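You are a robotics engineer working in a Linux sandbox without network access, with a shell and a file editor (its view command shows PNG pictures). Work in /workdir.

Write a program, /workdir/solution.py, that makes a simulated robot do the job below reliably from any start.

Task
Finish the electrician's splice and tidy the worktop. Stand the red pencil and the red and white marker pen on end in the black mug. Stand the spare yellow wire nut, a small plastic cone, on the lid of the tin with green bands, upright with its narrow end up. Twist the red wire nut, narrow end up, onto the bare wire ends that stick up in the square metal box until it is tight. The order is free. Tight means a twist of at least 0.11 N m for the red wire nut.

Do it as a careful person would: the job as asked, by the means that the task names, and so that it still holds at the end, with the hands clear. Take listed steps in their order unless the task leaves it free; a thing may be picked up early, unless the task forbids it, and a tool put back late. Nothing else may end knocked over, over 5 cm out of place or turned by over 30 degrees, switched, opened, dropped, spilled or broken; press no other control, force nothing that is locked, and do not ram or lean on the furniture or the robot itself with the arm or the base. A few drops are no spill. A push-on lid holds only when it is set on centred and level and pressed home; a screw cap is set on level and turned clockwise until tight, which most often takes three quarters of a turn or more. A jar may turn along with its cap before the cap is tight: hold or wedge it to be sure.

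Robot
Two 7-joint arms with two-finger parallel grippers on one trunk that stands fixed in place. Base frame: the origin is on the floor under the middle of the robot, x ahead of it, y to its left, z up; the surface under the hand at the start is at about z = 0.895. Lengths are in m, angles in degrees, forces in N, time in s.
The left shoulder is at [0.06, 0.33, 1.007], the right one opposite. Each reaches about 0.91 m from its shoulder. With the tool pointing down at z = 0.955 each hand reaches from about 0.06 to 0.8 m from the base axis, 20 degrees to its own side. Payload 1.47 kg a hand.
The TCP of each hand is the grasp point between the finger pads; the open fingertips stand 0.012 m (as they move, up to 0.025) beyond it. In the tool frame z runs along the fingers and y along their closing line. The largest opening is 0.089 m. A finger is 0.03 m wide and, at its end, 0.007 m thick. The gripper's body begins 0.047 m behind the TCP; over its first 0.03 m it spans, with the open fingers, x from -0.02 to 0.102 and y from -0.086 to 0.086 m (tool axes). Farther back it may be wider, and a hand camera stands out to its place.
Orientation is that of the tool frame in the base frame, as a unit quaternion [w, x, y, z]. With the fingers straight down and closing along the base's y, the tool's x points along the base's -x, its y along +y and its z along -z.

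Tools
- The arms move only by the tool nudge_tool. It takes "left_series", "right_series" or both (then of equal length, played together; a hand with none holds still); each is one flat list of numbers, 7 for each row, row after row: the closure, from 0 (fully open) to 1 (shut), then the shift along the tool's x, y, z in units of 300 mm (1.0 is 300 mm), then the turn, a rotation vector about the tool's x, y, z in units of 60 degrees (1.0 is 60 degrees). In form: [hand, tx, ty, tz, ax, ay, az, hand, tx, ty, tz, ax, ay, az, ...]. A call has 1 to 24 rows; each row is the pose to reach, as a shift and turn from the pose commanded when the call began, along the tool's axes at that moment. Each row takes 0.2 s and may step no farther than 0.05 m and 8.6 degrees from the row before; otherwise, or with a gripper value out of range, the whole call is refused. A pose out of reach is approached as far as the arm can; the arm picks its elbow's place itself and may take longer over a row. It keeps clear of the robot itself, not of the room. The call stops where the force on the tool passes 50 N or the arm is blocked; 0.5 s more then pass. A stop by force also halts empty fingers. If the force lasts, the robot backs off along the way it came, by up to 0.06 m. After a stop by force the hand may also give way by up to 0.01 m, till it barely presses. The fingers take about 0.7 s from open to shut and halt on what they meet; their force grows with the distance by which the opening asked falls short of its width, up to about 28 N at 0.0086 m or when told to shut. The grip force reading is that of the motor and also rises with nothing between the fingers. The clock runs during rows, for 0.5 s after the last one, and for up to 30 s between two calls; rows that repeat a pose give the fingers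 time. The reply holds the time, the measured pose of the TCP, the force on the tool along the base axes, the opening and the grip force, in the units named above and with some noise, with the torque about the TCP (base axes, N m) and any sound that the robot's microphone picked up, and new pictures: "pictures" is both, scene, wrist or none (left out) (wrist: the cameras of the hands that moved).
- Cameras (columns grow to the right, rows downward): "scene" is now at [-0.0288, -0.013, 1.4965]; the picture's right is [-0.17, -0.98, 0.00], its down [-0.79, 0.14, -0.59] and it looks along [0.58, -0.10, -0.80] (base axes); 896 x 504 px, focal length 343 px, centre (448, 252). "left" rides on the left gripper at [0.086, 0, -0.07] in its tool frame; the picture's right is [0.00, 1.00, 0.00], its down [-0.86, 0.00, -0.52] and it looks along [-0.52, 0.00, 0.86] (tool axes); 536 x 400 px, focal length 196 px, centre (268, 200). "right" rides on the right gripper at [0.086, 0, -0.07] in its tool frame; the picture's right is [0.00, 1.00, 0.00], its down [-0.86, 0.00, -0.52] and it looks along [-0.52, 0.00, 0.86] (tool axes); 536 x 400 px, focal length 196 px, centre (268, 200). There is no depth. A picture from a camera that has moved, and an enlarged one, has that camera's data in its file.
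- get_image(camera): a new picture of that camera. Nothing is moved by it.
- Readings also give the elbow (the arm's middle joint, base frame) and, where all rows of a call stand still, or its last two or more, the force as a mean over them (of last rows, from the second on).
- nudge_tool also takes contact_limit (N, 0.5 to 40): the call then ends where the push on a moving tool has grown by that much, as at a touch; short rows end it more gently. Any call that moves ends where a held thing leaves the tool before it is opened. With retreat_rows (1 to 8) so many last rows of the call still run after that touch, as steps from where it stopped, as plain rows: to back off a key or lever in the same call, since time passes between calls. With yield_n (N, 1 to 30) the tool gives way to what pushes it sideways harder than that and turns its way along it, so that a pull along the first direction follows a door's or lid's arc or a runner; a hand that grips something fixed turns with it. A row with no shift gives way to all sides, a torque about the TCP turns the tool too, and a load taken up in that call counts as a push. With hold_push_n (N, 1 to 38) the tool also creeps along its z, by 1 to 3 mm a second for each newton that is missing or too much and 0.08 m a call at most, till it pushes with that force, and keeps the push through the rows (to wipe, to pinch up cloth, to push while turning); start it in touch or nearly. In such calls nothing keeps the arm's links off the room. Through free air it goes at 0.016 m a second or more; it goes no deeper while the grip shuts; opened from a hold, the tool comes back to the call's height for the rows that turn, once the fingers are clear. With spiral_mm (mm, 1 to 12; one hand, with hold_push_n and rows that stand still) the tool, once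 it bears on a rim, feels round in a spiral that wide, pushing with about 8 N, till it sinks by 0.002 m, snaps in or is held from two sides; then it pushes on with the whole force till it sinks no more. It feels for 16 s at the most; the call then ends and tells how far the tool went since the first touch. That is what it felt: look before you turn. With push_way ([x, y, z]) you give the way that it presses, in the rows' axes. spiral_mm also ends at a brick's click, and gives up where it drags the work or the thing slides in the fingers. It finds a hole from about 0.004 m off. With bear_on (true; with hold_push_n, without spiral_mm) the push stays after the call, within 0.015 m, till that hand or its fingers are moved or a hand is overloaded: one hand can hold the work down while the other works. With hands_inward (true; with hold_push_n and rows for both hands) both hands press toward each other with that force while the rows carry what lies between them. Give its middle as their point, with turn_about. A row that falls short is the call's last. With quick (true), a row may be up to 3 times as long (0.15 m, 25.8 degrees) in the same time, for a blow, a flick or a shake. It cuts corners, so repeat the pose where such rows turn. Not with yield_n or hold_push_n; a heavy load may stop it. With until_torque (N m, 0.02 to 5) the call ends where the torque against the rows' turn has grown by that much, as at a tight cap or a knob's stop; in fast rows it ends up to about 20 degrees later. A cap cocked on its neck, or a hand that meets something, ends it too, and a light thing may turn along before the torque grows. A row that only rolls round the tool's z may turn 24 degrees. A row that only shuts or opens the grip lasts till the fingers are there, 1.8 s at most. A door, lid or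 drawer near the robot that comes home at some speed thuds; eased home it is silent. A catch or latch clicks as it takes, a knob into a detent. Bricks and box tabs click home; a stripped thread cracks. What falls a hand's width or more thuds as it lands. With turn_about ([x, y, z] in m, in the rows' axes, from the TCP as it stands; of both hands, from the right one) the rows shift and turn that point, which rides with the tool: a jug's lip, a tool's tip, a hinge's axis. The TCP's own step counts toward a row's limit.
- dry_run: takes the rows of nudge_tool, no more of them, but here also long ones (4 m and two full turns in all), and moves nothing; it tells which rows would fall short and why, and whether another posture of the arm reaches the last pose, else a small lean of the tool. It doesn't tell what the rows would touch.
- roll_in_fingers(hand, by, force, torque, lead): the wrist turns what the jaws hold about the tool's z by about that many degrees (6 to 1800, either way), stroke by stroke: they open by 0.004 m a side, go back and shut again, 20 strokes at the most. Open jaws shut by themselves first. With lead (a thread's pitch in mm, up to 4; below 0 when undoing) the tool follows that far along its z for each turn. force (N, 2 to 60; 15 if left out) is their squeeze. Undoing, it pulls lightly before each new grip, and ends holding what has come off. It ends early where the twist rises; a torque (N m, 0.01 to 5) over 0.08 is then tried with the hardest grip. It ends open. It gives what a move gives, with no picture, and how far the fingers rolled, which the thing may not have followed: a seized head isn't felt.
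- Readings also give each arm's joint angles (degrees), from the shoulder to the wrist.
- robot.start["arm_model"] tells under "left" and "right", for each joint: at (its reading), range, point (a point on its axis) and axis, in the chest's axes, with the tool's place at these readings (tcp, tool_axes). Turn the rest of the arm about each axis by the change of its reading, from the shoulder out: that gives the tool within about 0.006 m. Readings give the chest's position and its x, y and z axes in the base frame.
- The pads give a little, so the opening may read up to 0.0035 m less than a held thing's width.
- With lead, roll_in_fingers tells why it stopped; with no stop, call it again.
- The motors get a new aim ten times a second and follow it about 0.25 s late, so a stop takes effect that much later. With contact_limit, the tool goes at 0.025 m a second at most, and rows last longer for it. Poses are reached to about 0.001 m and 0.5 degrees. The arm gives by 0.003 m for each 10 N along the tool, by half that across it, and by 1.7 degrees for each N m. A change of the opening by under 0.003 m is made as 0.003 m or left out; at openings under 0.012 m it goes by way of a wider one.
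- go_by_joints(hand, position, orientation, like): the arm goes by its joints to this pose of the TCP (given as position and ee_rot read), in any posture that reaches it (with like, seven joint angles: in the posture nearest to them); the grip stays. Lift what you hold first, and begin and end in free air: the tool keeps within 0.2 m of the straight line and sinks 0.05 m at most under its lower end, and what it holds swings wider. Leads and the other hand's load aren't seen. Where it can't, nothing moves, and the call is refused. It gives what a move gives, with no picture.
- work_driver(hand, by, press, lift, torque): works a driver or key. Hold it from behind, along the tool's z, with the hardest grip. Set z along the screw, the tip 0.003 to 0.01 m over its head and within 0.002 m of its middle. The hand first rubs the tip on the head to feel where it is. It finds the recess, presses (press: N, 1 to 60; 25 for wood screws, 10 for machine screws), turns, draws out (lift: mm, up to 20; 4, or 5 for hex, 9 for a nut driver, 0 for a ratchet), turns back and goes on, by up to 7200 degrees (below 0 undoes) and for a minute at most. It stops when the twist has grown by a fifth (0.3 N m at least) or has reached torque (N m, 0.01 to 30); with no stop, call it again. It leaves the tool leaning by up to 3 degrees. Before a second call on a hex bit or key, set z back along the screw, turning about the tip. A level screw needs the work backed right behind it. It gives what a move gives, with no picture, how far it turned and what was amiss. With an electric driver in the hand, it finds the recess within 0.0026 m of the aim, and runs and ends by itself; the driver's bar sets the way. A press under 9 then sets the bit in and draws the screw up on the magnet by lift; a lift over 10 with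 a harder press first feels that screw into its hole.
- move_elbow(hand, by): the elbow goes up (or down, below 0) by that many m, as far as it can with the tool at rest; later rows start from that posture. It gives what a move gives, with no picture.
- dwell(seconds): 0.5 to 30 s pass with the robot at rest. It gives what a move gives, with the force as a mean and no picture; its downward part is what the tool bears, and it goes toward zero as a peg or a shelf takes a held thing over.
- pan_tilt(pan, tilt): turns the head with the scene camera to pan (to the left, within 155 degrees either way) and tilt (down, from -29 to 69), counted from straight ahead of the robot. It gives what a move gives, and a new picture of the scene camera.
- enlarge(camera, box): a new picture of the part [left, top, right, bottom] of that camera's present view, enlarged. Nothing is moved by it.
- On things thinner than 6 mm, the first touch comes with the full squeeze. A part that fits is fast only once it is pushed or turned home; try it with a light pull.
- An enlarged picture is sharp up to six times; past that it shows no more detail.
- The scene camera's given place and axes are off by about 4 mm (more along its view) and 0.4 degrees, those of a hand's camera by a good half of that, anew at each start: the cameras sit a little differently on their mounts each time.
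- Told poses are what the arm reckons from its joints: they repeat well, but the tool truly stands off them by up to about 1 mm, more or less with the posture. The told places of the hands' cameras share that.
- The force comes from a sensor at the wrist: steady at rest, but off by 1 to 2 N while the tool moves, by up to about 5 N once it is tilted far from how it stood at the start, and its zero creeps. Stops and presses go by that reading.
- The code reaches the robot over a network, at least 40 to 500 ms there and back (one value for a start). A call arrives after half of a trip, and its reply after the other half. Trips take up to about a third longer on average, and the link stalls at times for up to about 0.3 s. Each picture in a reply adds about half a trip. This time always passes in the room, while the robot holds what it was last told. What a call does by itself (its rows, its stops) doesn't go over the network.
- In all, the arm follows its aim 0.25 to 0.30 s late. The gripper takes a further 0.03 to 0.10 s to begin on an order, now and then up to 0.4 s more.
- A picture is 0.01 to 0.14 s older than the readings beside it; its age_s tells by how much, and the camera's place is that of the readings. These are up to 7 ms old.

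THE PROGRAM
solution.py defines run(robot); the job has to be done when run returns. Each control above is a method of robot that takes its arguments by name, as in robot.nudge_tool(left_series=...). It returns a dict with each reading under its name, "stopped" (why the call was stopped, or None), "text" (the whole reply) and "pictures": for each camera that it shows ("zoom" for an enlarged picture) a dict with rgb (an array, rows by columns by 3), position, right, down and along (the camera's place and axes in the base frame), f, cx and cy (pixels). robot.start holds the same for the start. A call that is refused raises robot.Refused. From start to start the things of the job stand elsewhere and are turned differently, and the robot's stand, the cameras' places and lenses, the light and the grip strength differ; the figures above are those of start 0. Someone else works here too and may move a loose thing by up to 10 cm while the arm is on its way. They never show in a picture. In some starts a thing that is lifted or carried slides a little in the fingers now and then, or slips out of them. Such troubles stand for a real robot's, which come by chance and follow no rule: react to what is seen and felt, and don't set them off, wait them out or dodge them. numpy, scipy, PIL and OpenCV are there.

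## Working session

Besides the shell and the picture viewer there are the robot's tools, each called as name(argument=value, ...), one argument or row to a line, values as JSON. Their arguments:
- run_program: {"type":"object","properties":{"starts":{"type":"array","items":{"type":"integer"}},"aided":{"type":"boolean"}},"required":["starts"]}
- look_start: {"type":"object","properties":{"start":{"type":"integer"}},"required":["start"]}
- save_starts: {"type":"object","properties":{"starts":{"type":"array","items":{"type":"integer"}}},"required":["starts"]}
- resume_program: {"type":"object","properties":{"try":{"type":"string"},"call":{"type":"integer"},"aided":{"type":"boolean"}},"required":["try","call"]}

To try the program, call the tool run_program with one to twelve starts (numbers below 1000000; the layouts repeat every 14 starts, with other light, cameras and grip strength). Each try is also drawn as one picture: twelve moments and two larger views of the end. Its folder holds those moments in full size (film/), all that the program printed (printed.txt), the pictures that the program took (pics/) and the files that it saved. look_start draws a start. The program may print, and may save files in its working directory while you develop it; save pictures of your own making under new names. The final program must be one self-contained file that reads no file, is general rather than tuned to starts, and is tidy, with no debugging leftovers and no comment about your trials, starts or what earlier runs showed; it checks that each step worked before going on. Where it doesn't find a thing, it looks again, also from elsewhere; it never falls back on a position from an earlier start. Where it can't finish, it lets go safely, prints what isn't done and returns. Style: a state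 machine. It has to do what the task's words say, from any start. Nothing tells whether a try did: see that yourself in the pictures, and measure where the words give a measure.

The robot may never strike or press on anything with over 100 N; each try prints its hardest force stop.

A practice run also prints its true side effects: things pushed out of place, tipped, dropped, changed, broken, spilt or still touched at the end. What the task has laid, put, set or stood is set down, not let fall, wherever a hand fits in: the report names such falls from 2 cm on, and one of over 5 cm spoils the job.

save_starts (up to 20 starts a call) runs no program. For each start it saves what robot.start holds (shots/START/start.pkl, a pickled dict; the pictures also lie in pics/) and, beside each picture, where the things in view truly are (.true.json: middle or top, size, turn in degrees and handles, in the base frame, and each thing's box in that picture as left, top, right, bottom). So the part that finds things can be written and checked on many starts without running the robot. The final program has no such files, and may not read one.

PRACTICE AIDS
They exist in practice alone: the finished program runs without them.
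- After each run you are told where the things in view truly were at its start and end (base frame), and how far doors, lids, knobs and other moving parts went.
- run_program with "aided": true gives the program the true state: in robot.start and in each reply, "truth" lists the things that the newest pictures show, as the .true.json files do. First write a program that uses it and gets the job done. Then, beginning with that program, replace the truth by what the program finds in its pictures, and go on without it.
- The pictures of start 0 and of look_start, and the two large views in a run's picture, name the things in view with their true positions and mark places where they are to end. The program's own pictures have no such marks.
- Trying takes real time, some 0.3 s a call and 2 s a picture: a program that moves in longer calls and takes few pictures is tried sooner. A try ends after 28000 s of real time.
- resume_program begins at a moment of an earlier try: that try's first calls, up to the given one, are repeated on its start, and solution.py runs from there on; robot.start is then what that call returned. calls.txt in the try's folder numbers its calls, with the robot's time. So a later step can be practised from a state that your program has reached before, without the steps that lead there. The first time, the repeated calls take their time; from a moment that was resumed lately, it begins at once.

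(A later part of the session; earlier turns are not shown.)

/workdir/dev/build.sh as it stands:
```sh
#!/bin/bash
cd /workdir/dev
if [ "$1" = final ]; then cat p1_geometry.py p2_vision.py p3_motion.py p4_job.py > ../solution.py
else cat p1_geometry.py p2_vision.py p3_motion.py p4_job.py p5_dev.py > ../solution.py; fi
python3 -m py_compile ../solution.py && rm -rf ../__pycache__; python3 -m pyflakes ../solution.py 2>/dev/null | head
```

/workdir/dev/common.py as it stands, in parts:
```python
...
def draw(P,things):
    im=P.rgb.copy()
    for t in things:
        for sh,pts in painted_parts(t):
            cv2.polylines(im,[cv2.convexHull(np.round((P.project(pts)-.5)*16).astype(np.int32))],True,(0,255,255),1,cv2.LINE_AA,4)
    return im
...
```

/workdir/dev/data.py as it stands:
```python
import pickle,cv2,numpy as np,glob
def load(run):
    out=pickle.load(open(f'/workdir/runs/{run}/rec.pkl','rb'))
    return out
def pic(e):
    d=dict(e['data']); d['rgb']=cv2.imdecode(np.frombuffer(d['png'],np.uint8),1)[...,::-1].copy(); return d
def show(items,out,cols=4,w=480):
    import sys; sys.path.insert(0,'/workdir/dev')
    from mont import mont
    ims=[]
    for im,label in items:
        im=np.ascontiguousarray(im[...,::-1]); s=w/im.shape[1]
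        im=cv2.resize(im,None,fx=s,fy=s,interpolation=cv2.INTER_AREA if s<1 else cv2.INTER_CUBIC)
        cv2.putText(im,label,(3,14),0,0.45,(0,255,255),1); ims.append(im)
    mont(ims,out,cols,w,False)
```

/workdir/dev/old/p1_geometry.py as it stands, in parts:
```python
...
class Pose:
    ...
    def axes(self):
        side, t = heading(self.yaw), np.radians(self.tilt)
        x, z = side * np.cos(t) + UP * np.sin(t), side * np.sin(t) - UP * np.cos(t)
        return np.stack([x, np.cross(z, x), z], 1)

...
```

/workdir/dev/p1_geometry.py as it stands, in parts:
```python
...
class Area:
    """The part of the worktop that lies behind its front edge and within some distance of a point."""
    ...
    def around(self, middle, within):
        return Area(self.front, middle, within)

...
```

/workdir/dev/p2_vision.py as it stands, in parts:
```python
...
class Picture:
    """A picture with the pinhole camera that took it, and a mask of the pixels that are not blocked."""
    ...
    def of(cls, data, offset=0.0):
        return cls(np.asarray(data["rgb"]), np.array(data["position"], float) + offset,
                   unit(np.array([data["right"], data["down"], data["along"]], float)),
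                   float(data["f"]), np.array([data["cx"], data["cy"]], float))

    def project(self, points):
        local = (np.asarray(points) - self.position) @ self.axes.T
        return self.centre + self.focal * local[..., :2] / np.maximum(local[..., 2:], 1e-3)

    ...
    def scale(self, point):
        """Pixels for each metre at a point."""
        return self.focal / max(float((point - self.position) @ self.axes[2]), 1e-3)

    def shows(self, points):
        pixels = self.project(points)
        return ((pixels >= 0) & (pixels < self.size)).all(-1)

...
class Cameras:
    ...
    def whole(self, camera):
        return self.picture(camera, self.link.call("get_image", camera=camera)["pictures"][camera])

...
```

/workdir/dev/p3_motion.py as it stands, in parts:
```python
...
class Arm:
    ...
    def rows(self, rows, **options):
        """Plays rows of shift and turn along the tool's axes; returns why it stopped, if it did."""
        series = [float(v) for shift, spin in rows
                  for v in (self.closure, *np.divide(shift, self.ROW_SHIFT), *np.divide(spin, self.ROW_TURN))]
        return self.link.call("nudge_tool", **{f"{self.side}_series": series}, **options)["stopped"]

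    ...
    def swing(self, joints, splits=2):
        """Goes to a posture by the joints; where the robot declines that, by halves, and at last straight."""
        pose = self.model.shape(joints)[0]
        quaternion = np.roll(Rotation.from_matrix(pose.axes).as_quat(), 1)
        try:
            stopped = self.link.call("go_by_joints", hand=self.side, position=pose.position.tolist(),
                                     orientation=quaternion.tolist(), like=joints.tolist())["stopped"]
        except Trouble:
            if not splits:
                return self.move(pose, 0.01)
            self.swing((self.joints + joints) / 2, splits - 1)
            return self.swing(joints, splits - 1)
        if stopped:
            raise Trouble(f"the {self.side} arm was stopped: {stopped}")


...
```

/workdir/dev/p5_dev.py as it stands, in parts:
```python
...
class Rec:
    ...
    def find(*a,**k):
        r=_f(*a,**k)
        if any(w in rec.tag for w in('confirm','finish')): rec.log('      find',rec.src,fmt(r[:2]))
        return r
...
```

run_program(
  starts=[1012,1013,1014,1015,1016,1017,1018,1019,1020,1021,1022,1023],
)

```text
start 1012: the program ran to its end; ended at 532 s after 317 calls; force stops 0; side effects: none; picture: runs/023_start1012/film.png
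truly, at the start (base frame, m): pencil middle [0.664, -0.017, 0.899], turned 76.0 degrees; marker pen middle [0.662, 0.306, 0.904], turned -89.0 degrees; yellow wire nut middle [0.557, 0.042, 0.908], turned 16.0 degrees; enamel tin middle [0.551, -0.132, 0.955], turned 113.0 degrees; junction box middle [0.517, 0.253, 0.925], turned 90.0 degrees; red wire nut middle [0.57, 0.1, 0.908], turned 180.0 degrees
truly, at the end (base frame, m): pencil middle [0.702, 0.507, 0.974], turned -57.0 degrees; mug2 top [0.687, 0.521, 0.902], turned -148.0 degrees; marker pen middle [0.691, 0.5, 0.969], turned -76.0 degrees; yellow wire nut middle [0.549, -0.131, 1.028], turned 1.0 degrees; enamel tin middle [0.551, -0.132, 0.955], turned 113.0 degrees; junction box middle [0.519, 0.253, 0.925], turned 90.0 degrees
truly, parts that move: peninsula end upper drawer slides from 0 (shut) to 434 (open) mm: 0 at the start, 0 to 0 on the way, 0 at the end; flat battery release tab slides from 0 (shut) to 2 (open) mm: -0 at the start, -0 to -0 on the way, -0 at the end; driver battery release tab slides from 0 (shut) to 2 (open) mm: -0 at the start, -0 to -0 on the way, -0 at the end; peninsula middle first door turns from 0 (shut) to 100 (open) degrees: 0 at the start, 0 to 0 on the way, 0 at the end; impact driver direction slider slides from 0 (shut) to 8 (open) mm: 0 at the start, 0 to 0 on the way, 0 at the end; first hinge screw slides from 0 (shut) to 13 (open) mm: 0 at the start, 0 to 0 on the way, 0 at the end; charged battery release tab slides from 0 (shut) to 2 (open) mm: -0 at the start, -0 to -0 on the way, -0 at the end; second hinge screw slides from 0 (shut) to 13 (open) mm: 0 at the start, 0 to 0 on the way, 0 at the end
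red nut: the left arm was stopped: stopped (left hand): the held thing left the tool; the commanded pose is now the measured one
marker: the left hand was stopped: stopped in row 4 (left hand): the held thing left the tool; the commanded pose is now the measured one
The job is done.

start 1013: the program ran to its end; ended at 660 s after 567 calls; force stops 0; side effects: nut yellow tipped; picture: runs/023_start1013/film.png
truly, at the start (base frame, m): pencil middle [0.459, 0.044, 0.899], turned -93.0 degrees; mug2 top [0.713, 0.334, 0.902], turned -149.0 degrees; marker pen middle [0.61, 0.477, 0.904], turned 41.0 degrees; yellow wire nut middle [0.594, -0.07, 0.908], turned -179.0 degrees; enamel tin middle [0.619, -0.34, 0.955], turned 60.0 degrees; junction box middle [0.516, 0.253, 0.925], turned 177.0 degrees; red wire nut middle [0.57, 0.15, 0.908], turned -180.0 degrees
truly, at the end (base frame, m): pencil middle [0.695, 0.339, 0.988], turned -19.0 degrees; mug2 top [0.713, 0.334, 0.902], turned -149.0 degrees; marker pen middle [0.719, 0.317, 0.968], turned 104.0 degrees; yellow wire nut middle [0.727, -0.217, 0.908], turned 165.0 degrees; enamel tin middle [0.619, -0.34, 0.955], turned 60.0 degrees; junction box middle [0.518, 0.253, 0.925], turned 179.0 degrees
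truly, parts that move: peninsula end upper drawer slides from 0 (shut) to 434 (open) mm: 0 at the start, 0 to 0 on the way, 0 at the end; flat battery release tab slides from 0 (shut) to 2 (open) mm: -0 at the start, -0 to -0 on the way, -0 at the end; driver battery release tab slides from 0 (shut) to 2 (open) mm: -0 at the start, -0 to -0 on the way, -0 at the end; impact driver direction slider slides from 0 (shut) to 8 (open) mm: 0 at the start, 0 to 0 on the way, 0 at the end; impact driver trigger slides from 0 (shut) to 8 (open) mm: -0 at the start, -0 to -0 on the way, -0 at the end; drill battery release tab slides from 0 (shut) to 2 (open) mm: -0 at the start, -0 to -0 on the way, -0 at the end; cordless drill direction slider slides from 0 (shut) to 8 (open) mm: 0 at the start, 0 to 0 on the way, 0 at the end; peninsula fastener upper drawer slides from 0 (shut) to 434 (open) mm: 0 at the start, 0 to 0 on the way, 0 at the end
yellow nut: the right arm was stopped: stopped (right hand): the held thing left the tool; the commanded pose is now the measured one
yellow nut: the yellow nut is nowhere to be seen
yellow nut: the yellow nut is nowhere to be seen
yellow nut: the yellow nut is nowhere to be seen
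Not done: the yellow wire nut does not stand on the tin.

start 1014: the program ran to its end; ended at 344 s after 230 calls; force stops 0; side effects: none; picture: runs/023_start1014/film.png
truly, at the start (base frame, m): pencil middle [0.603, -0.181, 0.899], turned -1.0 degrees; mug2 top [0.459, 0.295, 0.902], turned -16.0 degrees; marker pen middle [0.643, 0.073, 0.904], turned -151.0 degrees; yellow wire nut middle [0.658, -0.287, 0.908], turned 122.0 degrees; enamel tin middle [0.525, -0.305, 0.955], turned 105.0 degrees; junction box middle [0.65, 0.19, 0.925], turned 180.0 degrees; spare mug middle [0.476, 0.29, 0.942], turned -16.0 degrees; red wire nut middle [0.52, 0.15, 0.908], turned 180.0 degrees
truly, at the end (base frame, m): pencil middle [0.441, 0.299, 0.973], turned 2.0 degrees; mug2 top [0.459, 0.295, 0.902], turned -16.0 degrees; marker pen middle [0.444, 0.287, 0.967], turned -150.0 degrees; yellow wire nut middle [0.527, -0.304, 1.028], turned 164.0 degrees; enamel tin middle [0.525, -0.305, 0.955], turned 105.0 degrees; junction box middle [0.65, 0.189, 0.925], turned -179.0 degrees
truly, parts that move: flat battery release tab slides from 0 (shut) to 2 (open) mm: -0 at the start, -0 to -0 on the way, -0 at the end; peninsula end upper drawer slides from 0 (shut) to 434 (open) mm: 0 at the start, 0 to 0 on the way, 0 at the end; impact driver direction slider slides from 0 (shut) to 8 (open) mm: 0 at the start, 0 to 0 on the way, 0 at the end; impact driver trigger slides from 0 (shut) to 8 (open) mm: -0 at the start, -0 to -0 on the way, -0 at the end; driver battery release tab slides from 0 (shut) to 2 (open) mm: -0 at the start, -0 to -0 on the way, -0 at the end; cordless drill direction slider slides from 0 (shut) to 8 (open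) mm: 0 at the start, 0 to 0 on the way, 0 at the end; fourth hinge screw slides from 0 (shut) to 13 (open) mm: 13 at the start, 13 to 13 on the way, 13 at the end; third hinge screw slides from 0 (shut) to 13 (open) mm: 13 at the start, 13 to 13 on the way, 13 at the end
yellow nut: the yellow nut is no longer as it was seen
The job is done.

start 1015: the program ran to its end; ended at 320 s after 199 calls; force stops 1, the hardest at 50 N; side effects: none; picture: runs/023_start1015/film.png
truly, at the start (base frame, m): pencil middle [0.516, -0.097, 0.899], turned -28.0 degrees; mug2 top [0.658, 0.488, 0.902], turned -100.0 degrees; marker pen middle [0.545, 0.335, 0.904], turned -2.0 degrees; yellow wire nut middle [0.466, -0.386, 0.908], turned -100.0 degrees; enamel tin middle [0.624, -0.236, 0.955], turned 59.0 degrees; junction box middle [0.509, 0.195, 0.925], turned -87.0 degrees; red wire nut middle [0.57, 0.05, 0.908], turned -180.0 degrees
truly, at the end (base frame, m): pencil middle [0.648, 0.507, 0.974], turned -95.0 degrees; mug2 top [0.658, 0.488, 0.902], turned -100.0 degrees; marker pen middle [0.66, 0.506, 0.968], turned -92.0 degrees; yellow wire nut middle [0.624, -0.236, 1.028], turned -146.0 degrees; enamel tin middle [0.624, -0.236, 0.955], turned 59.0 degrees; junction box middle [0.511, 0.195, 0.925], turned -88.0 degrees
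truly, parts that move: peninsula end upper drawer slides from 0 (shut) to 434 (open) mm: 0 at the start, 0 to 0 on the way, 0 at the end; peninsula middle second door turns from 0 (shut) to 100 (open) degrees: 0 at the start, 0 to 0 on the way, 0 at the end; impact driver direction slider slides from 0 (shut) to 8 (open) mm: 0 at the start, 0 to 0 on the way, 0 at the end; third hinge screw slides from 0 (shut) to 13 (open) mm: 13 at the start, 13 to 13 on the way, 13 at the end; second hinge screw slides from 0 (shut) to 13 (open) mm: 0 at the start, 0 to 0 on the way, 0 at the end; first hinge screw slides from 0 (shut) to 13 (open) mm: 0 at the start, 0 to 0 on the way, 0 at the end; driver battery release tab slides from 0 (shut) to 2 (open) mm: -0 at the start, -0 to -0 on the way, -0 at the end; flat battery release tab slides from 0 (shut) to 2 (open) mm: -0 at the start, -0 to -0 on the way, -0 at the end
The job is done.

start 1016: the program ran to its end; ended at 288 s after 200 calls; force stops 0; side effects: none; picture: runs/023_start1016/film.png
truly, at the start (base frame, m): pencil middle [0.622, -0.062, 0.899], turned 95.0 degrees; mug2 top [0.541, 0.333, 0.902], turned 83.0 degrees; yellow wire nut middle [0.578, -0.089, 0.908], turned -166.0 degrees; enamel tin middle [0.511, -0.265, 0.955], turned 107.0 degrees; junction box middle [0.672, 0.135, 0.925], turned 91.0 degrees; spare mug middle [0.543, 0.351, 0.942], turned 83.0 degrees; red wire nut middle [0.57, 0.1, 0.908], turned -180.0 degrees
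truly, at the end (base frame, m): pencil middle [0.521, 0.334, 0.974], turned 160.0 degrees; mug2 top [0.541, 0.333, 0.902], turned 83.0 degrees; marker pen middle [0.535, 0.348, 0.968], turned 113.0 degrees; yellow wire nut middle [0.509, -0.265, 1.028], turned -137.0 degrees; enamel tin middle [0.511, -0.265, 0.955], turned 107.0 degrees; junction box middle [0.674, 0.135, 0.925], turned 89.0 degrees
truly, parts that move: peninsula end upper drawer slides from 0 (shut) to 434 (open) mm: 0 at the start, 0 to 0 on the way, 0 at the end; flat battery release tab slides from 0 (shut) to 2 (open) mm: -0 at the start, -0 to -0 on the way, -0 at the end; driver battery release tab slides from 0 (shut) to 2 (open) mm: -0 at the start, -0 to -0 on the way, -0 at the end; peninsula middle first door turns from 0 (shut) to 100 (open) degrees: 0 at the start, 0 to 0 on the way, 0 at the end
The job is done.

start 1017: the program ran to its end; ended at 345 s after 212 calls; force stops 0; side effects: none; picture: runs/023_start1017/film.png
truly, at the start (base frame, m): pencil middle [0.618, -0.221, 0.899], turned 71.0 degrees; mug2 top [0.504, 0.34, 0.902], turned -14.0 degrees; marker pen middle [0.458, 0.177, 0.904], turned -5.0 degrees; yellow wire nut middle [0.555, -0.361, 0.908], turned 101.0 degrees; enamel tin middle [0.457, -0.365, 0.955], turned -136.0 degrees; junction box middle [0.627, 0.093, 0.925], turned -115.0 degrees; red wire nut middle [0.52, 0.1, 0.908], turned 180.0 degrees
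truly, at the end (base frame, m): pencil middle [0.485, 0.341, 0.973], turned -26.0 degrees; mug2 top [0.504, 0.34, 0.902], turned -14.0 degrees; marker pen middle [0.494, 0.352, 0.967], turned 132.0 degrees; yellow wire nut middle [0.479, -0.461, 1.028], turned 102.0 degrees; enamel tin middle [0.479, -0.462, 0.955], turned -135.0 degrees; junction box middle [0.628, 0.093, 0.925], turned -112.0 degrees
truly, parts that move: flat battery release tab slides from 0 (shut) to 2 (open) mm: -0 at the start, -0 to -0 on the way, -0 at the end; peninsula end upper drawer slides from 0 (shut) to 434 (open) mm: 0 at the start, 0 to 0 on the way, 0 at the end; driver battery release tab slides from 0 (shut) to 2 (open) mm: -0 at the start, -0 to -0 on the way, -0 at the end; impact driver direction slider slides from 0 (shut) to 8 (open) mm: 0 at the start, 0 to 0 on the way, 0 at the end; cordless drill direction slider slides from 0 (shut) to 8 (open) mm: 0 at the start, 0 to 0 on the way, 0 at the end; cordless drill trigger slides from 0 (shut) to 8 (open) mm: -0 at the start, -0 to -0 on the way, -0 at the end; drill battery release tab slides from 0 (shut) to 2 (open) mm: -0 at the start, -0 to -0 on the way, -0 at the end; second hinge screw slides from 0 (shut) to 13 (open) mm: 0 at the start, 0 to 0 on the way, 0 at the end
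yellow nut: the tin has been moved
The job is done.

start 1018: the program ran to its end; ended at 286 s after 200 calls; force stops 0; side effects: none; picture: runs/023_start1018/film.png
truly, at the start (base frame, m): pencil middle [0.564, -0.107, 0.899], turned 91.0 degrees; mug2 top [0.639, 0.269, 0.902], turned 87.0 degrees; marker pen middle [0.52, 0.25, 0.904], turned 72.0 degrees; yellow wire nut middle [0.45, -0.338, 0.908], turned -170.0 degrees; enamel tin middle [0.553, -0.305, 0.955], turned -93.0 degrees; junction box middle [0.653, 0.098, 0.925], turned -112.0 degrees; red wire nut middle [0.52, 0.1, 0.908], turned 180.0 degrees; spare mug middle [0.64, 0.287, 0.942], turned 87.0 degrees; long driver bit middle [0.685, -0.1, 0.898], turned -92.0 degrees
truly, at the end (base frame, m): pencil middle [0.648, 0.288, 0.975], turned 40.0 degrees; mug2 top [0.639, 0.269, 0.902], turned 87.0 degrees; marker pen middle [0.641, 0.252, 0.967], turned 86.0 degrees; yellow wire nut middle [0.554, -0.305, 1.028], turned -50.0 degrees; enamel tin middle [0.553, -0.305, 0.955], turned -93.0 degrees; junction box middle [0.653, 0.098, 0.925], turned -112.0 degrees
truly, parts that move: peninsula end upper drawer slides from 0 (shut) to 434 (open) mm: 0 at the start, 0 to 0 on the way, 0 at the end; flat battery release tab slides from 0 (shut) to 2 (open) mm: -0 at the start, -0 to -0 on the way, -0 at the end; impact driver direction slider slides from 0 (shut) to 8 (open) mm: 0 at the start, 0 to 0 on the way, 0 at the end; impact driver trigger slides from 0 (shut) to 8 (open) mm: -0 at the start, -0 to -0 on the way, -0 at the end; driver battery release tab slides from 0 (shut) to 2 (open) mm: -0 at the start, -0 to -0 on the way, -0 at the end; peninsula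 middle second door turns from 0 (shut) to 100 (open) degrees: 0 at the start, 0 to 0 on the way, 0 at the end; cordless drill direction slider slides from 0 (shut) to 8 (open) mm: 0 at the start, 0 to 0 on the way, 0 at the end; fourth hinge screw slides from 0 (shut) to 13 (open) mm: 13 at the start, 13 to 13 on the way, 13 at the end
The job is done.

start 1019: the program ran to its end; ended at 368 s after 253 calls; force stops 0; side effects: none; picture: runs/023_start1019/film.png
truly, at the start (base frame, m): pencil middle [0.372, 0.111, 0.899], turned -72.0 degrees; mug2 top [0.554, 0.521, 0.902], turned -150.0 degrees; marker pen middle [0.488, 0.346, 0.904], turned 134.0 degrees; yellow wire nut middle [0.632, -0.165, 0.908], turned 114.0 degrees; enamel tin middle [0.634, -0.333, 0.955], turned -15.0 degrees; junction box middle [0.55, 0.141, 0.925], turned -169.0 degrees; red wire nut middle [0.47, 0.15, 0.908], turned 180.0 degrees
truly, at the end (base frame, m): pencil middle [0.563, 0.502, 0.975], turned -39.0 degrees; mug2 top [0.554, 0.521, 0.902], turned -150.0 degrees; marker pen middle [0.547, 0.537, 0.968], turned -59.0 degrees; yellow wire nut middle [0.634, -0.333, 1.028], turned 88.0 degrees; enamel tin middle [0.634, -0.333, 0.955], turned -15.0 degrees; junction box middle [0.551, 0.139, 0.925], turned -169.0 degrees; spare mug middle [0.539, 0.512, 0.942], turned -150.0 degrees
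truly, parts that move: flat battery release tab slides from 0 (shut) to 2 (open) mm: -0 at the start, -0 to -0 on the way, -0 at the end; peninsula end upper drawer slides from 0 (shut) to 434 (open) mm: 0 at the start, 0 to 0 on the way, 0 at the end; driver battery release tab slides from 0 (shut) to 2 (open) mm: -0 at the start, -0 to -0 on the way, -0 at the end; impact driver direction slider slides from 0 (shut) to 8 (open) mm: 0 at the start, 0 to 0 on the way, 0 at the end; third hinge screw slides from 0 (shut) to 13 (open) mm: 13 at the start, 13 to 13 on the way, 13 at the end; second hinge screw slides from 0 (shut) to 13 (open) mm: 0 at the start, 0 to 0 on the way, 0 at the end; fourth hinge screw slides from 0 (shut) to 13 (open) mm: 13 at the start, 13 to 13 on the way, 13 at the end; impact driver trigger slides from 0 (shut) to 8 (open) mm: -0 at the start, -0 to -0 on the way, -0 at the end
yellow nut: the yellow nut is no longer as it was seen
pencil: the left arm was stopped: stopped (left hand): the held thing left the tool; the commanded pose is now the measured one
The job is done.

start 1020: the program ran to its end; ended at 282 s after 200 calls; force stops 0; side effects: none; picture: runs/023_start1020/film.png
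truly, at the start (base frame, m): pencil middle [0.476, 0.187, 0.899], turned 86.0 degrees; mug2 top [0.587, 0.27, 0.902], turned 86.0 degrees; marker pen middle [0.554, 0.467, 0.904], turned -41.0 degrees; yellow wire nut middle [0.522, -0.215, 0.908], turned 76.0 degrees; enamel tin middle [0.559, -0.359, 0.955], turned -69.0 degrees; junction box middle [0.621, 0.151, 0.925], turned -164.0 degrees; red wire nut middle [0.52, 0.15, 0.908], turned -180.0 degrees; spare mug middle [0.588, 0.288, 0.942], turned 86.0 degrees; long driver bit middle [0.685, -0.05, 0.898], turned -92.0 degrees; brass knob middle [0.7, -0.23, 0.91], turned -180.0 degrees
truly, at the end (base frame, m): pencil middle [0.6, 0.253, 0.974], turned 98.0 degrees; mug2 top [0.587, 0.27, 0.902], turned 86.0 degrees; marker pen middle [0.578, 0.286, 0.967], turned -66.0 degrees; yellow wire nut middle [0.56, -0.361, 1.028], turned 62.0 degrees; enamel tin middle [0.559, -0.359, 0.955], turned -69.0 degrees; junction box middle [0.621, 0.149, 0.925], turned -166.0 degrees
truly, parts that move: flat battery release tab slides from 0 (shut) to 2 (open) mm: -0 at the start, -0 to -0 on the way, -0 at the end; peninsula end upper drawer slides from 0 (shut) to 434 (open) mm: 0 at the start, 0 to 0 on the way, 0 at the end; first hinge screw slides from 0 (shut) to 13 (open) mm: 0 at the start, 0 to 0 on the way, 0 at the end; second hinge screw slides from 0 (shut) to 13 (open) mm: 0 at the start, 0 to 0 on the way, 0 at the end; driver battery release tab slides from 0 (shut) to 2 (open) mm: -0 at the start, -0 to -0 on the way, -0 at the end; impact driver direction slider slides from 0 (shut) to 8 (open) mm: 0 at the start, 0 to 0 on the way, 0 at the end; impact driver trigger slides from 0 (shut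) to 8 (open) mm: -0 at the start, -0 to -0 on the way, -0 at the end; drill battery release tab slides from 0 (shut) to 2 (open) mm: -0 at the start, -0 to -0 on the way, -0 at the end
The job is done.

start 1021: the program ran to its end; ended at 327 s after 203 calls; force stops 0; side effects: none; picture: runs/023_start1021/film.png
truly, at the start (base frame, m): pencil middle [0.568, -0.082, 0.899], turned 28.0 degrees; mug2 top [0.566, 0.254, 0.902], turned -164.0 degrees; marker pen middle [0.519, 0.43, 0.904], turned 163.0 degrees; yellow wire nut middle [0.425, -0.116, 0.908], turned 62.0 degrees; enamel tin middle [0.538, -0.241, 0.955], turned -4.0 degrees; junction box middle [0.659, 0.122, 0.925], turned 179.0 degrees; spare mug middle [0.549, 0.249, 0.942], turned -164.0 degrees; red wire nut middle [0.52, 0.1, 0.908], turned 180.0 degrees
truly, at the end (base frame, m): pencil middle [0.571, 0.273, 0.973], turned -84.0 degrees; mug2 top [0.566, 0.254, 0.902], turned -164.0 degrees; marker pen middle [0.556, 0.239, 0.968], turned -109.0 degrees; yellow wire nut middle [0.537, -0.243, 1.028], turned 78.0 degrees; enamel tin middle [0.538, -0.241, 0.955], turned -4.0 degrees; junction box middle [0.658, 0.121, 0.925], turned -177.0 degrees
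truly, parts that move: flat battery release tab slides from 0 (shut) to 2 (open) mm: -0 at the start, -0 to -0 on the way, -0 at the end; peninsula end upper drawer slides from 0 (shut) to 434 (open) mm: 0 at the start, 0 to 0 on the way, 0 at the end; driver battery release tab slides from 0 (shut) to 2 (open) mm: -0 at the start, -0 to -0 on the way, -0 at the end; peninsula middle first door turns from 0 (shut) to 100 (open) degrees: 0 at the start, 0 to 0 on the way, 0 at the end; fourth hinge screw slides from 0 (shut) to 13 (open) mm: 13 at the start, 13 to 13 on the way, 13 at the end; third hinge screw slides from 0 (shut) to 13 (open) mm: 13 at the start, 13 to 13 on the way, 13 at the end; peninsula end second drawer slides from 0 (shut) to 434 (open) mm: 0 at the start, 0 to 0 on the way, 0 at the end
The job is done.

start 1022: the program ran to its end; ended at 343 s after 236 calls; force stops 0; side effects: none; picture: runs/023_start1022/film.png
truly, at the start (base frame, m): pencil middle [0.384, -0.253, 0.899], turned -108.0 degrees; mug2 top [0.496, 0.421, 0.902], turned 103.0 degrees; marker pen middle [0.456, 0.223, 0.904], turned 70.0 degrees; yellow wire nut middle [0.51, -0.395, 0.908], turned -92.0 degrees; enamel tin middle [0.63, -0.475, 0.955], turned -28.0 degrees; junction box middle [0.593, 0.02, 0.925], turned -161.0 degrees; red wire nut middle [0.47, 0.05, 0.908], turned -180.0 degrees; spare mug middle [0.492, 0.438, 0.942], turned 103.0 degrees
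truly, at the end (base frame, m): pencil middle [0.516, 0.415, 0.974], turned 137.0 degrees; mug2 top [0.496, 0.421, 0.902], turned 103.0 degrees; marker pen middle [0.479, 0.422, 0.968], turned -6.0 degrees; yellow wire nut middle [0.63, -0.473, 1.028], turned -63.0 degrees; enamel tin middle [0.63, -0.475, 0.955], turned -28.0 degrees; junction box middle [0.593, 0.021, 0.925], turned -160.0 degrees; spare mug middle [0.492, 0.438, 0.942], turned 103.0 degrees
truly, parts that move: flat battery release tab slides from 0 (shut) to 2 (open) mm: -0 at the start, -0 to -0 on the way, -0 at the end; peninsula end upper drawer slides from 0 (shut) to 434 (open) mm: 0 at the start, 0 to 0 on the way, 0 at the end; driver battery release tab slides from 0 (shut) to 2 (open) mm: -0 at the start, -0 to -0 on the way, -0 at the end; drill battery release tab slides from 0 (shut) to 2 (open) mm: -0 at the start, -0 to -0 on the way, -0 at the end; cordless drill direction slider slides from 0 (shut) to 8 (open) mm: 0 at the start, 0 to 0 on the way, 0 at the end; cordless drill trigger slides from 0 (shut) to 8 (open) mm: -0 at the start, -0 to -0 on the way, -0 at the end; impact driver direction slider slides from 0 (shut) to 8 (open) mm: 0 at the start, 0 to 0 on the way, 0 at the end; impact driver trigger slides from 0 (shut) to 8 (open) mm: -0 at the start, -0 to -0 on the way, -0 at the end
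pencil: the fingers did not shut on it
The job is done.

start 1023: the program ran to its end; ended at 384 s after 225 calls; force stops 0; side effects: none; picture: runs/023_start1023/film.png
truly, at the start (base frame, m): pencil middle [0.487, -0.233, 0.899], turned -147.0 degrees; mug2 top [0.605, 0.328, 0.902], turned 8.0 degrees; marker pen middle [0.519, 0.354, 0.904], turned 79.0 degrees; yellow wire nut middle [0.603, -0.109, 0.908], turned -98.0 degrees; enamel tin middle [0.566, -0.014, 0.955], turned 96.0 degrees; junction box middle [0.622, 0.168, 0.925], turned 178.0 degrees; red wire nut middle [0.52, 0.1, 0.908], turned 180.0 degrees; spare mug middle [0.623, 0.33, 0.942], turned 8.0 degrees
truly, at the end (base frame, m): pencil middle [0.593, 0.299, 0.987], turned 65.0 degrees; mug2 top [0.605, 0.328, 0.902], turned 8.0 degrees; marker pen middle [0.606, 0.347, 0.969], turned 99.0 degrees; yellow wire nut middle [0.564, -0.01, 1.028], turned -97.0 degrees; enamel tin middle [0.566, -0.014, 0.955], turned 96.0 degrees; junction box middle [0.624, 0.167, 0.925], turned 179.0 degrees
truly, parts that move: peninsula end upper drawer slides from 0 (shut) to 434 (open) mm: 0 at the start, 0 to 0 on the way, 0 at the end; flat battery release tab slides from 0 (shut) to 2 (open) mm: -0 at the start, -0 to -0 on the way, -0 at the end; second hinge screw slides from 0 (shut) to 13 (open) mm: 0 at the start, 0 to 0 on the way, 0 at the end; first hinge screw slides from 0 (shut) to 13 (open) mm: 0 at the start, 0 to 0 on the way, 0 at the end; driver battery release tab slides from 0 (shut) to 2 (open) mm: -0 at the start, -0 to -0 on the way, -0 at the end; third hinge screw slides from 0 (shut) to 13 (open) mm: 13 at the start, 13 to 13 on the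 way, 13 at the end; impact driver direction slider slides from 0 (shut) to 8 (open) mm: 0 at the start, 0 to 0 on the way, 0 at the end; peninsula end second drawer slides from 0 (shut) to 434 (open) mm: 0 at the start, 0 to 0 on the way, 0 at the end
The job is done.
```

```bash
cd /workdir/runs/023_start1015; ls . film | head -40; ls pics | wc -l; cat calls.txt | awk '{printf "%s:%s:%s ", $1,$2,$4} END{print ""}' | sed 's/nudge_tool/N/g; s/go_by_joints/G/g; s/enlarge/e/g; s/get_image/i/g' | cut -c1-3000; grep -v "^[0-9]* [0-9.]* s [a-z_]*$" calls.txt | head; cat printed.txt
```

```text
.:
calls.txt
film
film.png
pics
printed.txt
solution.py

film:
00_0s.png
01_12s.png
02_38s.png
03_56s.png
04_79s.png
05_96s.png
06_125s.png
07_148s.png
08_187s.png
09_221s.png
10_277s.png
11_320s.png
136
1:1.7:G 2:3.5:G 3:5.3:G 4:7.1:G 5:8.8:G 6:10.6:G 7:12.0:pan_tilt 8:12.4:e 9:12.7:e 10:13.1:e 11:13.5:e 12:13.9:e 13:14.3:e 14:19.8:G 15:21.4:G 16:21.7:i 17:22.8:e 18:24.6:G 19:24.9:i 20:25.9:e 21:26.7:e 22:29.5:N 23:32.3:G 24:32.5:e 25:35.5:G 26:38.3:G 27:39.5:G 28:39.8:e 29:42.1:G 30:44.2:G 31:45.5:G 32:45.7:i 33:49.1:N 34:50.7:N 35:52.3:N 36:53.7:G 37:55.7:G 38:57.7:G 39:58.9:G 40:59.1:e 41:60.5:N 42:60.7:e 43:62.7:N 44:63.9:N 45:65.1:N 46:66.3:N 47:69.4:N 48:73.6:N 49:75.4:N 50:79.0:N 51:82.6:N 52:83.8:N 53:85.0:N 54:86.4:N 55:90.6:N 56:92.4:N 57:96.0:N 58:99.6:N 59:100.8:N 60:102.0:N 61:103.2:N 62:104.8:N 63:109.2:N 64:111.0:N 65:114.6:N 66:118.2:N 67:119.4:N 68:120.6:N 69:121.8:N 70:123.6:N 71:124.9:N 72:126.3:N 73:127.7:N 74:129.1:N 75:130.5:N 76:132.3:N 77:133.8:N 78:135.3:N 79:136.5:N 80:138.7:G 81:138.9:i 82:139.9:e 83:140.3:e 84:142.5:G 85:144.3:G 86:144.6:i 87:145.2:e 88:146.7:G 89:148.5:G 90:150.3:G 91:151.5:G 92:151.7:i 93:152.5:e 94:153.3:e 95:156.5:G 96:159.0:G 97:161.8:G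 98:163.4:N 99:165.5:G 100:166.8:G 101:167.1:e 102:167.6:i 103:170.6:N 104:171.7:N 105:172.9:N 106:174.1:N 107:175.5:N 108:177.1:N 109:178.5:G 110:181.1:G 111:181.4:e 112:181.8:e 113:184.6:N 114:187.3:N 115:187.5:i 116:187.9:e 117:189.6:N 118:191.2:N 119:192.5:G 120:194.4:G 121:194.6:i 122:195.2:e 123:197.5:G 124:199.6:G 125:200.8:N 126:201.0:e 127:204.0:G 128:205.8:G 129:208.3:G 130:208.5:i 131:209.6:e 132:212.3:G 133:212.6:i 134:214.1:e 135:214.5:e 136:216.1:N 137:217.4:G 138:217.6:e 139:218.0:i 140:221.4:N 141:223.3:N 142:224.9:N 143:226.5:N 144:228.9:G 145:230.9:G 146:232.8:G 147:234.2:G 148:234.4:i 149:234.9:e 150:240.8:N 151:244.4:N 152:244.6:i 153:245.9:e 154:248.2:N 155:250.0:N 156:252.2:G 157:254.8:G 158:256.6:G 159:257.9:G 160:258.1:i 161:259.2:e 162:259.7:e 163:260.5:i 164:261.5:e 165:262.0:e 166:265.0:G 167:267.5:G 168:267.7:i 169:268.6:e 170:269.0:e 171:271.8:N 172:273.4:G 173:273.7:e 174:274.1:i 175:276.9:N 176:278.8:N 177:280.4:N 178:282.0:N 179:283.5:G 180:286.4:G 181:288.5:G 182:288.8:i 183:289.2:e 184:296.4:N 185:298.2:N 186:302.5:N 187:302.7:i 188:305.0:N 189:306.8:N 190:309.2:G 191:311.5:G 192:311.8:i 193:312.8:e 194:313.3:e 195:316.6:G 196:318.8:G 197:319.0:e 198:319.6:e 199:320.3:e 
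The job is done.
```

View /workdir/runs/023_start1015/film.png

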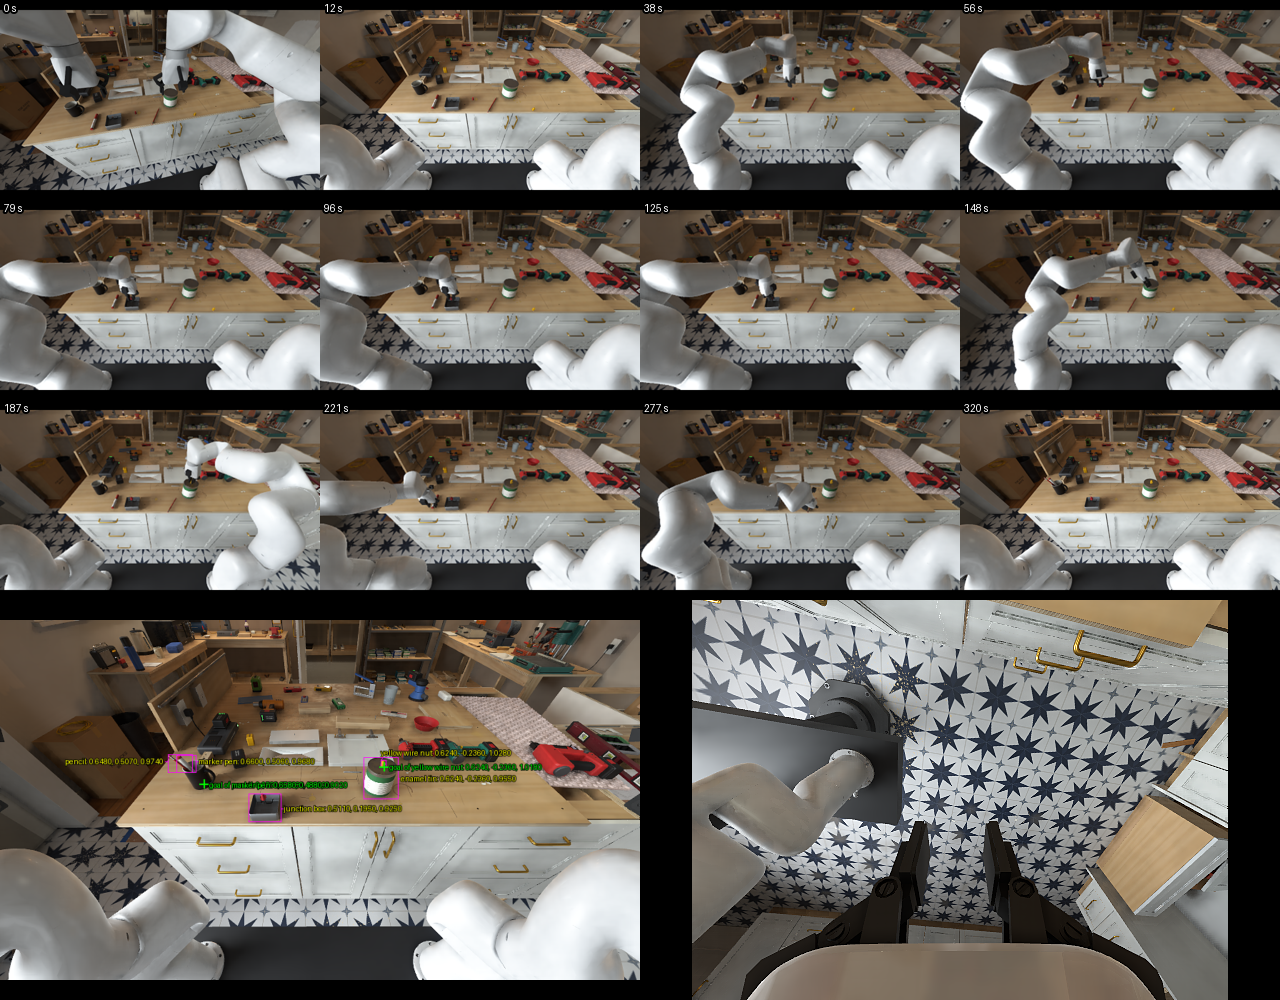

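View /workdir/runs/023_start1013/film.png

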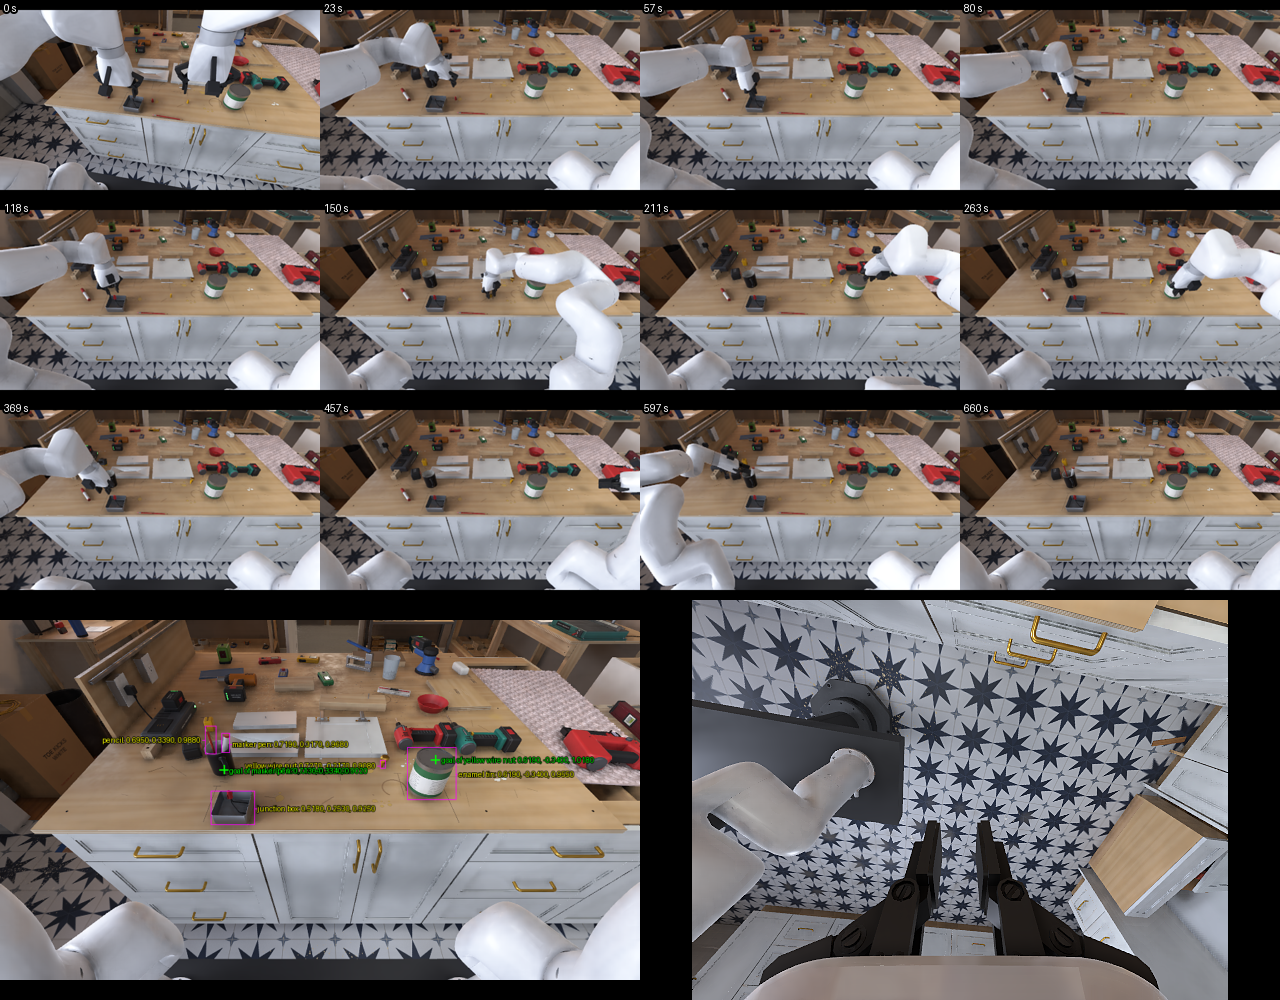

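```bash
cd /workdir/dev; ./build.sh; ls ../runs/023_start1013/pics | sed -n '100,110p'; cat > t_z.py <<'E'
from common import *
import json,glob
c=np.array([.727,-.217,.908]); items=[]
for f in sorted(glob.glob('/workdir/runs/023_start1013/pics/*.json')):
    if 'true' in f: continue
    d=json.load(open(f)); n=int(f.split('/')[-1].split('_')[0])
    if n<0: continue
    d['rgb']=cv2.imread(f[:-5]+'.png')[...,::-1].copy()
    try: P=Picture.of(d)
    except Exception as ex: print(d.keys()); raise
    if not P.shows(c) or (c-P.position)@P.axes[2]<.05: continue
    F=find(P,'yellow nut',Area().around(c,.015))
    if P.scale(c)>1500 or F:
        print(f.split('/')[-1],round(P.scale(c)),P.position.round(2),[(round(float(t.score),2),round(t.axis[2])) for t in F[:3]])
        if F and P.scale(c)>1500: items.append((draw(P,F[:1]),f.split('/')[-1]))
show(items[:8],'/workdir/v/v.png',cols=4,w=400)
E
python3 t_z.py | head -50
```

```text
178_right.png
179_zoom.json
179_zoom.png
185_zoom.json
185_zoom.png
188_right.json
188_right.png
189_zoom.json
189_zoom.png
191_right.json
191_right.png
172_zoom.json 1992 [ 0.6 -0.3  1.2] [(0.3, 1), (0.27, 0), (0.26, -1)]
185_zoom.json 1804 [ 0.6 -0.3  1.2] [(0.67, -1), (0.65, 0), (0.53, 1)]
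189_zoom.json 1537 [ 0.8 -0.2  1.2] []
192_zoom.json 4082 [ 0.6 -0.1  1.2] []
193_zoom.json 4082 [ 0.6 -0.1  1.2] []
194_zoom.json 4082 [ 0.6 -0.1  1.2] []
195_zoom.json 1666 [ 0.6 -0.1  1.2] []
201_right.json 744 [ 0.7 -0.4  1.2] [(0.66, 1), (0.62, -1), (0.56, 0)]
202_zoom.json 4447 [ 0.7 -0.4  1.2] []
203_zoom.json 4445 [ 0.7 -0.4  1.2] []
204_zoom.json 4445 [ 0.7 -0.4  1.2] []
206_zoom.json 4442 [ 0.7 -0.4  1.2] []
207_zoom.json 4442 [ 0.7 -0.4  1.2] []
208_zoom.json 4442 [ 0.7 -0.4  1.2] []
226_zoom.json 1620 [ 0.6 -0.2  1.2] []
234_right.json 754 [ 0.7 -0.5  1.2] [(0.67, 1), (0.63, 0), (0.62, 0)]
251_right.json 690 [0.6 0.2 1.2] [(0.42, 0), (0.37, 1), (0.33, -1)]
310_zoom.json 1993 [ 0.6 -0.3  1.2] [(0.3, 1), (0.27, 0), (0.26, -1)]
321_zoom.json 1804 [ 0.6 -0.3  1.2] [(0.67, -1), (0.65, 0), (0.54, 1)]
325_zoom.json 4079 [ 0.6 -0.1  1.2] []
326_zoom.json 4079 [ 0.6 -0.1  1.2] []
327_zoom.json 4079 [ 0.6 -0.1  1.2] []
328_zoom.json 1665 [ 0.6 -0.1  1.2] []
331_zoom.json 1531 [ 0.8 -0.2  1.2] []
335_zoom.json 4426 [ 0.7 -0.4  1.2] []
336_zoom.json 4425 [ 0.7 -0.4  1.2] []
337_zoom.json 4423 [ 0.7 -0.4  1.2] []
355_zoom.json 1616 [ 0.6 -0.2  1.2] []
364_right.json 753 [ 0.7 -0.5  1.2] [(0.68, 1), (0.64, 0), (0.61, 0)]
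382_right.json 692 [0.6 0.2 1.2] [(0.42, 0), (0.33, -1), (0.32, 1)]
439_zoom.json 1988 [ 0.6 -0.3  1.2] [(0.3, 1), (0.28, 0), (0.28, -1)]
450_zoom.json 1806 [ 0.6 -0.3  1.2] [(0.64, -1), (0.64, 0), (0.53, 1)]
453_zoom.json 4081 [ 0.6 -0.1  1.2] []
454_zoom.json 4081 [ 0.6 -0.1  1.2] []
455_zoom.json 4080 [ 0.6 -0.1  1.2] []
456_zoom.json 1665 [ 0.6 -0.1  1.2] []
460_zoom.json 1540 [ 0.8 -0.2  1.2] []
464_zoom.json 4439 [ 0.7 -0.4  1.2] []
465_zoom.json 4439 [ 0.7 -0.4  1.2] []
466_zoom.json 4437 [ 0.7 -0.4  1.2] []
484_zoom.json 1620 [ 0.6 -0.2  1.2] []
493_right.json 753 [ 0.7 -0.5  1.2] [(0.69, 1), (0.65, 0), (0.62, 0)]
511_right.json 689 [0.6 0.2 1.2] [(0.44, 0), (0.38, 1), (0.36, -1)]
```

run_program(
  starts=[1015],
  aided=true,
)

```text
start 1015: the program ran to its end; ended at 373 s after 236 calls; force stops 0; side effects: none; picture: runs/024_start1015/film.png
truly, at the start (base frame, m): pencil middle [0.516, -0.097, 0.899], turned -28.0 degrees; mug2 top [0.658, 0.488, 0.902], turned -100.0 degrees; marker pen middle [0.545, 0.335, 0.904], turned -2.0 degrees; yellow wire nut middle [0.466, -0.386, 0.908], turned -100.0 degrees; enamel tin middle [0.624, -0.236, 0.955], turned 59.0 degrees; junction box middle [0.509, 0.195, 0.925], turned -87.0 degrees; red wire nut middle [0.57, 0.05, 0.908], turned -180.0 degrees
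truly, at the end (base frame, m): pencil middle [0.653, 0.519, 0.987], turned -80.0 degrees; mug2 top [0.658, 0.488, 0.902], turned -100.0 degrees; marker pen middle [0.664, 0.472, 0.967], turned 103.0 degrees; yellow wire nut middle [0.625, -0.237, 1.028], turned -156.0 degrees; enamel tin middle [0.624, -0.236, 0.955], turned 59.0 degrees; junction box middle [0.513, 0.195, 0.925], turned -86.0 degrees
truly, parts that move: peninsula end upper drawer slides from 0 (shut) to 434 (open) mm: 0 at the start, 0 to 0 on the way, 0 at the end; peninsula middle second door turns from 0 (shut) to 100 (open) degrees: 0 at the start, 0 to 0 on the way, 0 at the end; impact driver direction slider slides from 0 (shut) to 8 (open) mm: 0 at the start, 0 to 0 on the way, 0 at the end; third hinge screw slides from 0 (shut) to 13 (open) mm: 13 at the start, 13 to 13 on the way, 13 at the end; second hinge screw slides from 0 (shut) to 13 (open) mm: 0 at the start, 0 to 0 on the way, 0 at the end; first hinge screw slides from 0 (shut) to 13 (open) mm: 0 at the start, 0 to 0 on the way, 0 at the end; driver battery release tab slides from 0 (shut) to 2 (open) mm: -0 at the start, -0 to -0 on the way, -0 at the end; flat battery release tab slides from 0 (shut) to 2 (open) mm: -0 at the start, -0 to -0 on the way, -0 at the end
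pencil: the left arm was stopped: stopped (left hand): the held thing left the tool; the commanded pose is now the measured one
The job is done.
```

```bash
cd /workdir; cat > solution.py <<'E'
def run(robot):
    s = robot.start
    print(s.get("stopped"), s.get("t"), {k: s.get(k) for k in ("left_position", "left_contact_force", "left_torque", "left_width")})
E
```

```text
(no output)
```

resume_program(
  try="023_start1015",
  call=79,
)

```text
start 1015: the program ran to its end; ended at 137 s after 0 calls; force stops 1, the hardest at 50 N; side effects: none; picture: runs/025_start1015/film.png
truly, at the start (base frame, m): pencil middle [0.516, -0.097, 0.899], turned -28.0 degrees; mug2 top [0.658, 0.488, 0.902], turned -100.0 degrees; marker pen middle [0.545, 0.335, 0.904], turned -2.0 degrees; yellow wire nut middle [0.466, -0.386, 0.908], turned -100.0 degrees; enamel tin middle [0.624, -0.236, 0.955], turned 59.0 degrees; junction box middle [0.509, 0.195, 0.925], turned -87.0 degrees; red wire nut middle [0.57, 0.05, 0.908], turned -180.0 degrees
truly, at the end (base frame, m): pencil middle [0.516, -0.097, 0.899], turned -28.0 degrees; mug2 top [0.658, 0.488, 0.902], turned -100.0 degrees; marker pen middle [0.545, 0.335, 0.904], turned -2.0 degrees; yellow wire nut middle [0.466, -0.386, 0.908], turned -100.0 degrees; enamel tin middle [0.624, -0.236, 0.955], turned 59.0 degrees; junction box middle [0.511, 0.195, 0.925], turned -88.0 degrees; red wire nut middle [0.511, 0.195, 0.97], turned 113.0 degrees; spare mug middle [0.655, 0.47, 0.942], turned -100.0 degrees; flat battery middle [0.81, 0.37, 0.918], turned -160.0 degrees; drawer front middle [0.85, 0.13, 0.904], turned -90.0 degrees; peninsula end upper drawer middle [0.675, 0.4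, 0.764], slid to 0.0 (shut 0.0, open 0.434); long driver bit middle [0.735, -0.15, 0.898], turned -92.0 degrees
truly, parts that move: peninsula end upper drawer slides from 0 (shut) to 434 (open) mm: 0 at the start, 0 to 0 on the way, 0 at the end
None 136.5 {'left_position': [0.5105, 0.1948, 1.0316], 'left_contact_force': [0.1, 0.1, 0.0], 'left_torque': [-0.01, 0.03, -0.02], 'left_width': 0.0365}
```

```bash
cd /workdir/dev; cat > t_z.py <<'E'
from common import *
import json,glob
c=np.array([.727,-.217,.908]); items=[]
for n in (172,185,189,192,201,202,206,234):
    f=glob.glob(f'/workdir/runs/023_start1013/pics/{n}_*.json')[0]
    d=json.load(open(f)); d['rgb']=cv2.imread(f[:-5]+'.png')[...,::-1].copy(); P=Picture.of(d)
    im=P.rgb.copy(); u=P.project(c).astype(int); cv2.circle(im,(int(u[0]),int(u[1])),int(.025*P.scale(c)),(0,255,255),1)
    items.append((im,f.split('/')[-1]))
show(items,'/workdir/v/v.png',cols=4,w=400)
E
python3 t_z.py
```

```text
(no output)
```

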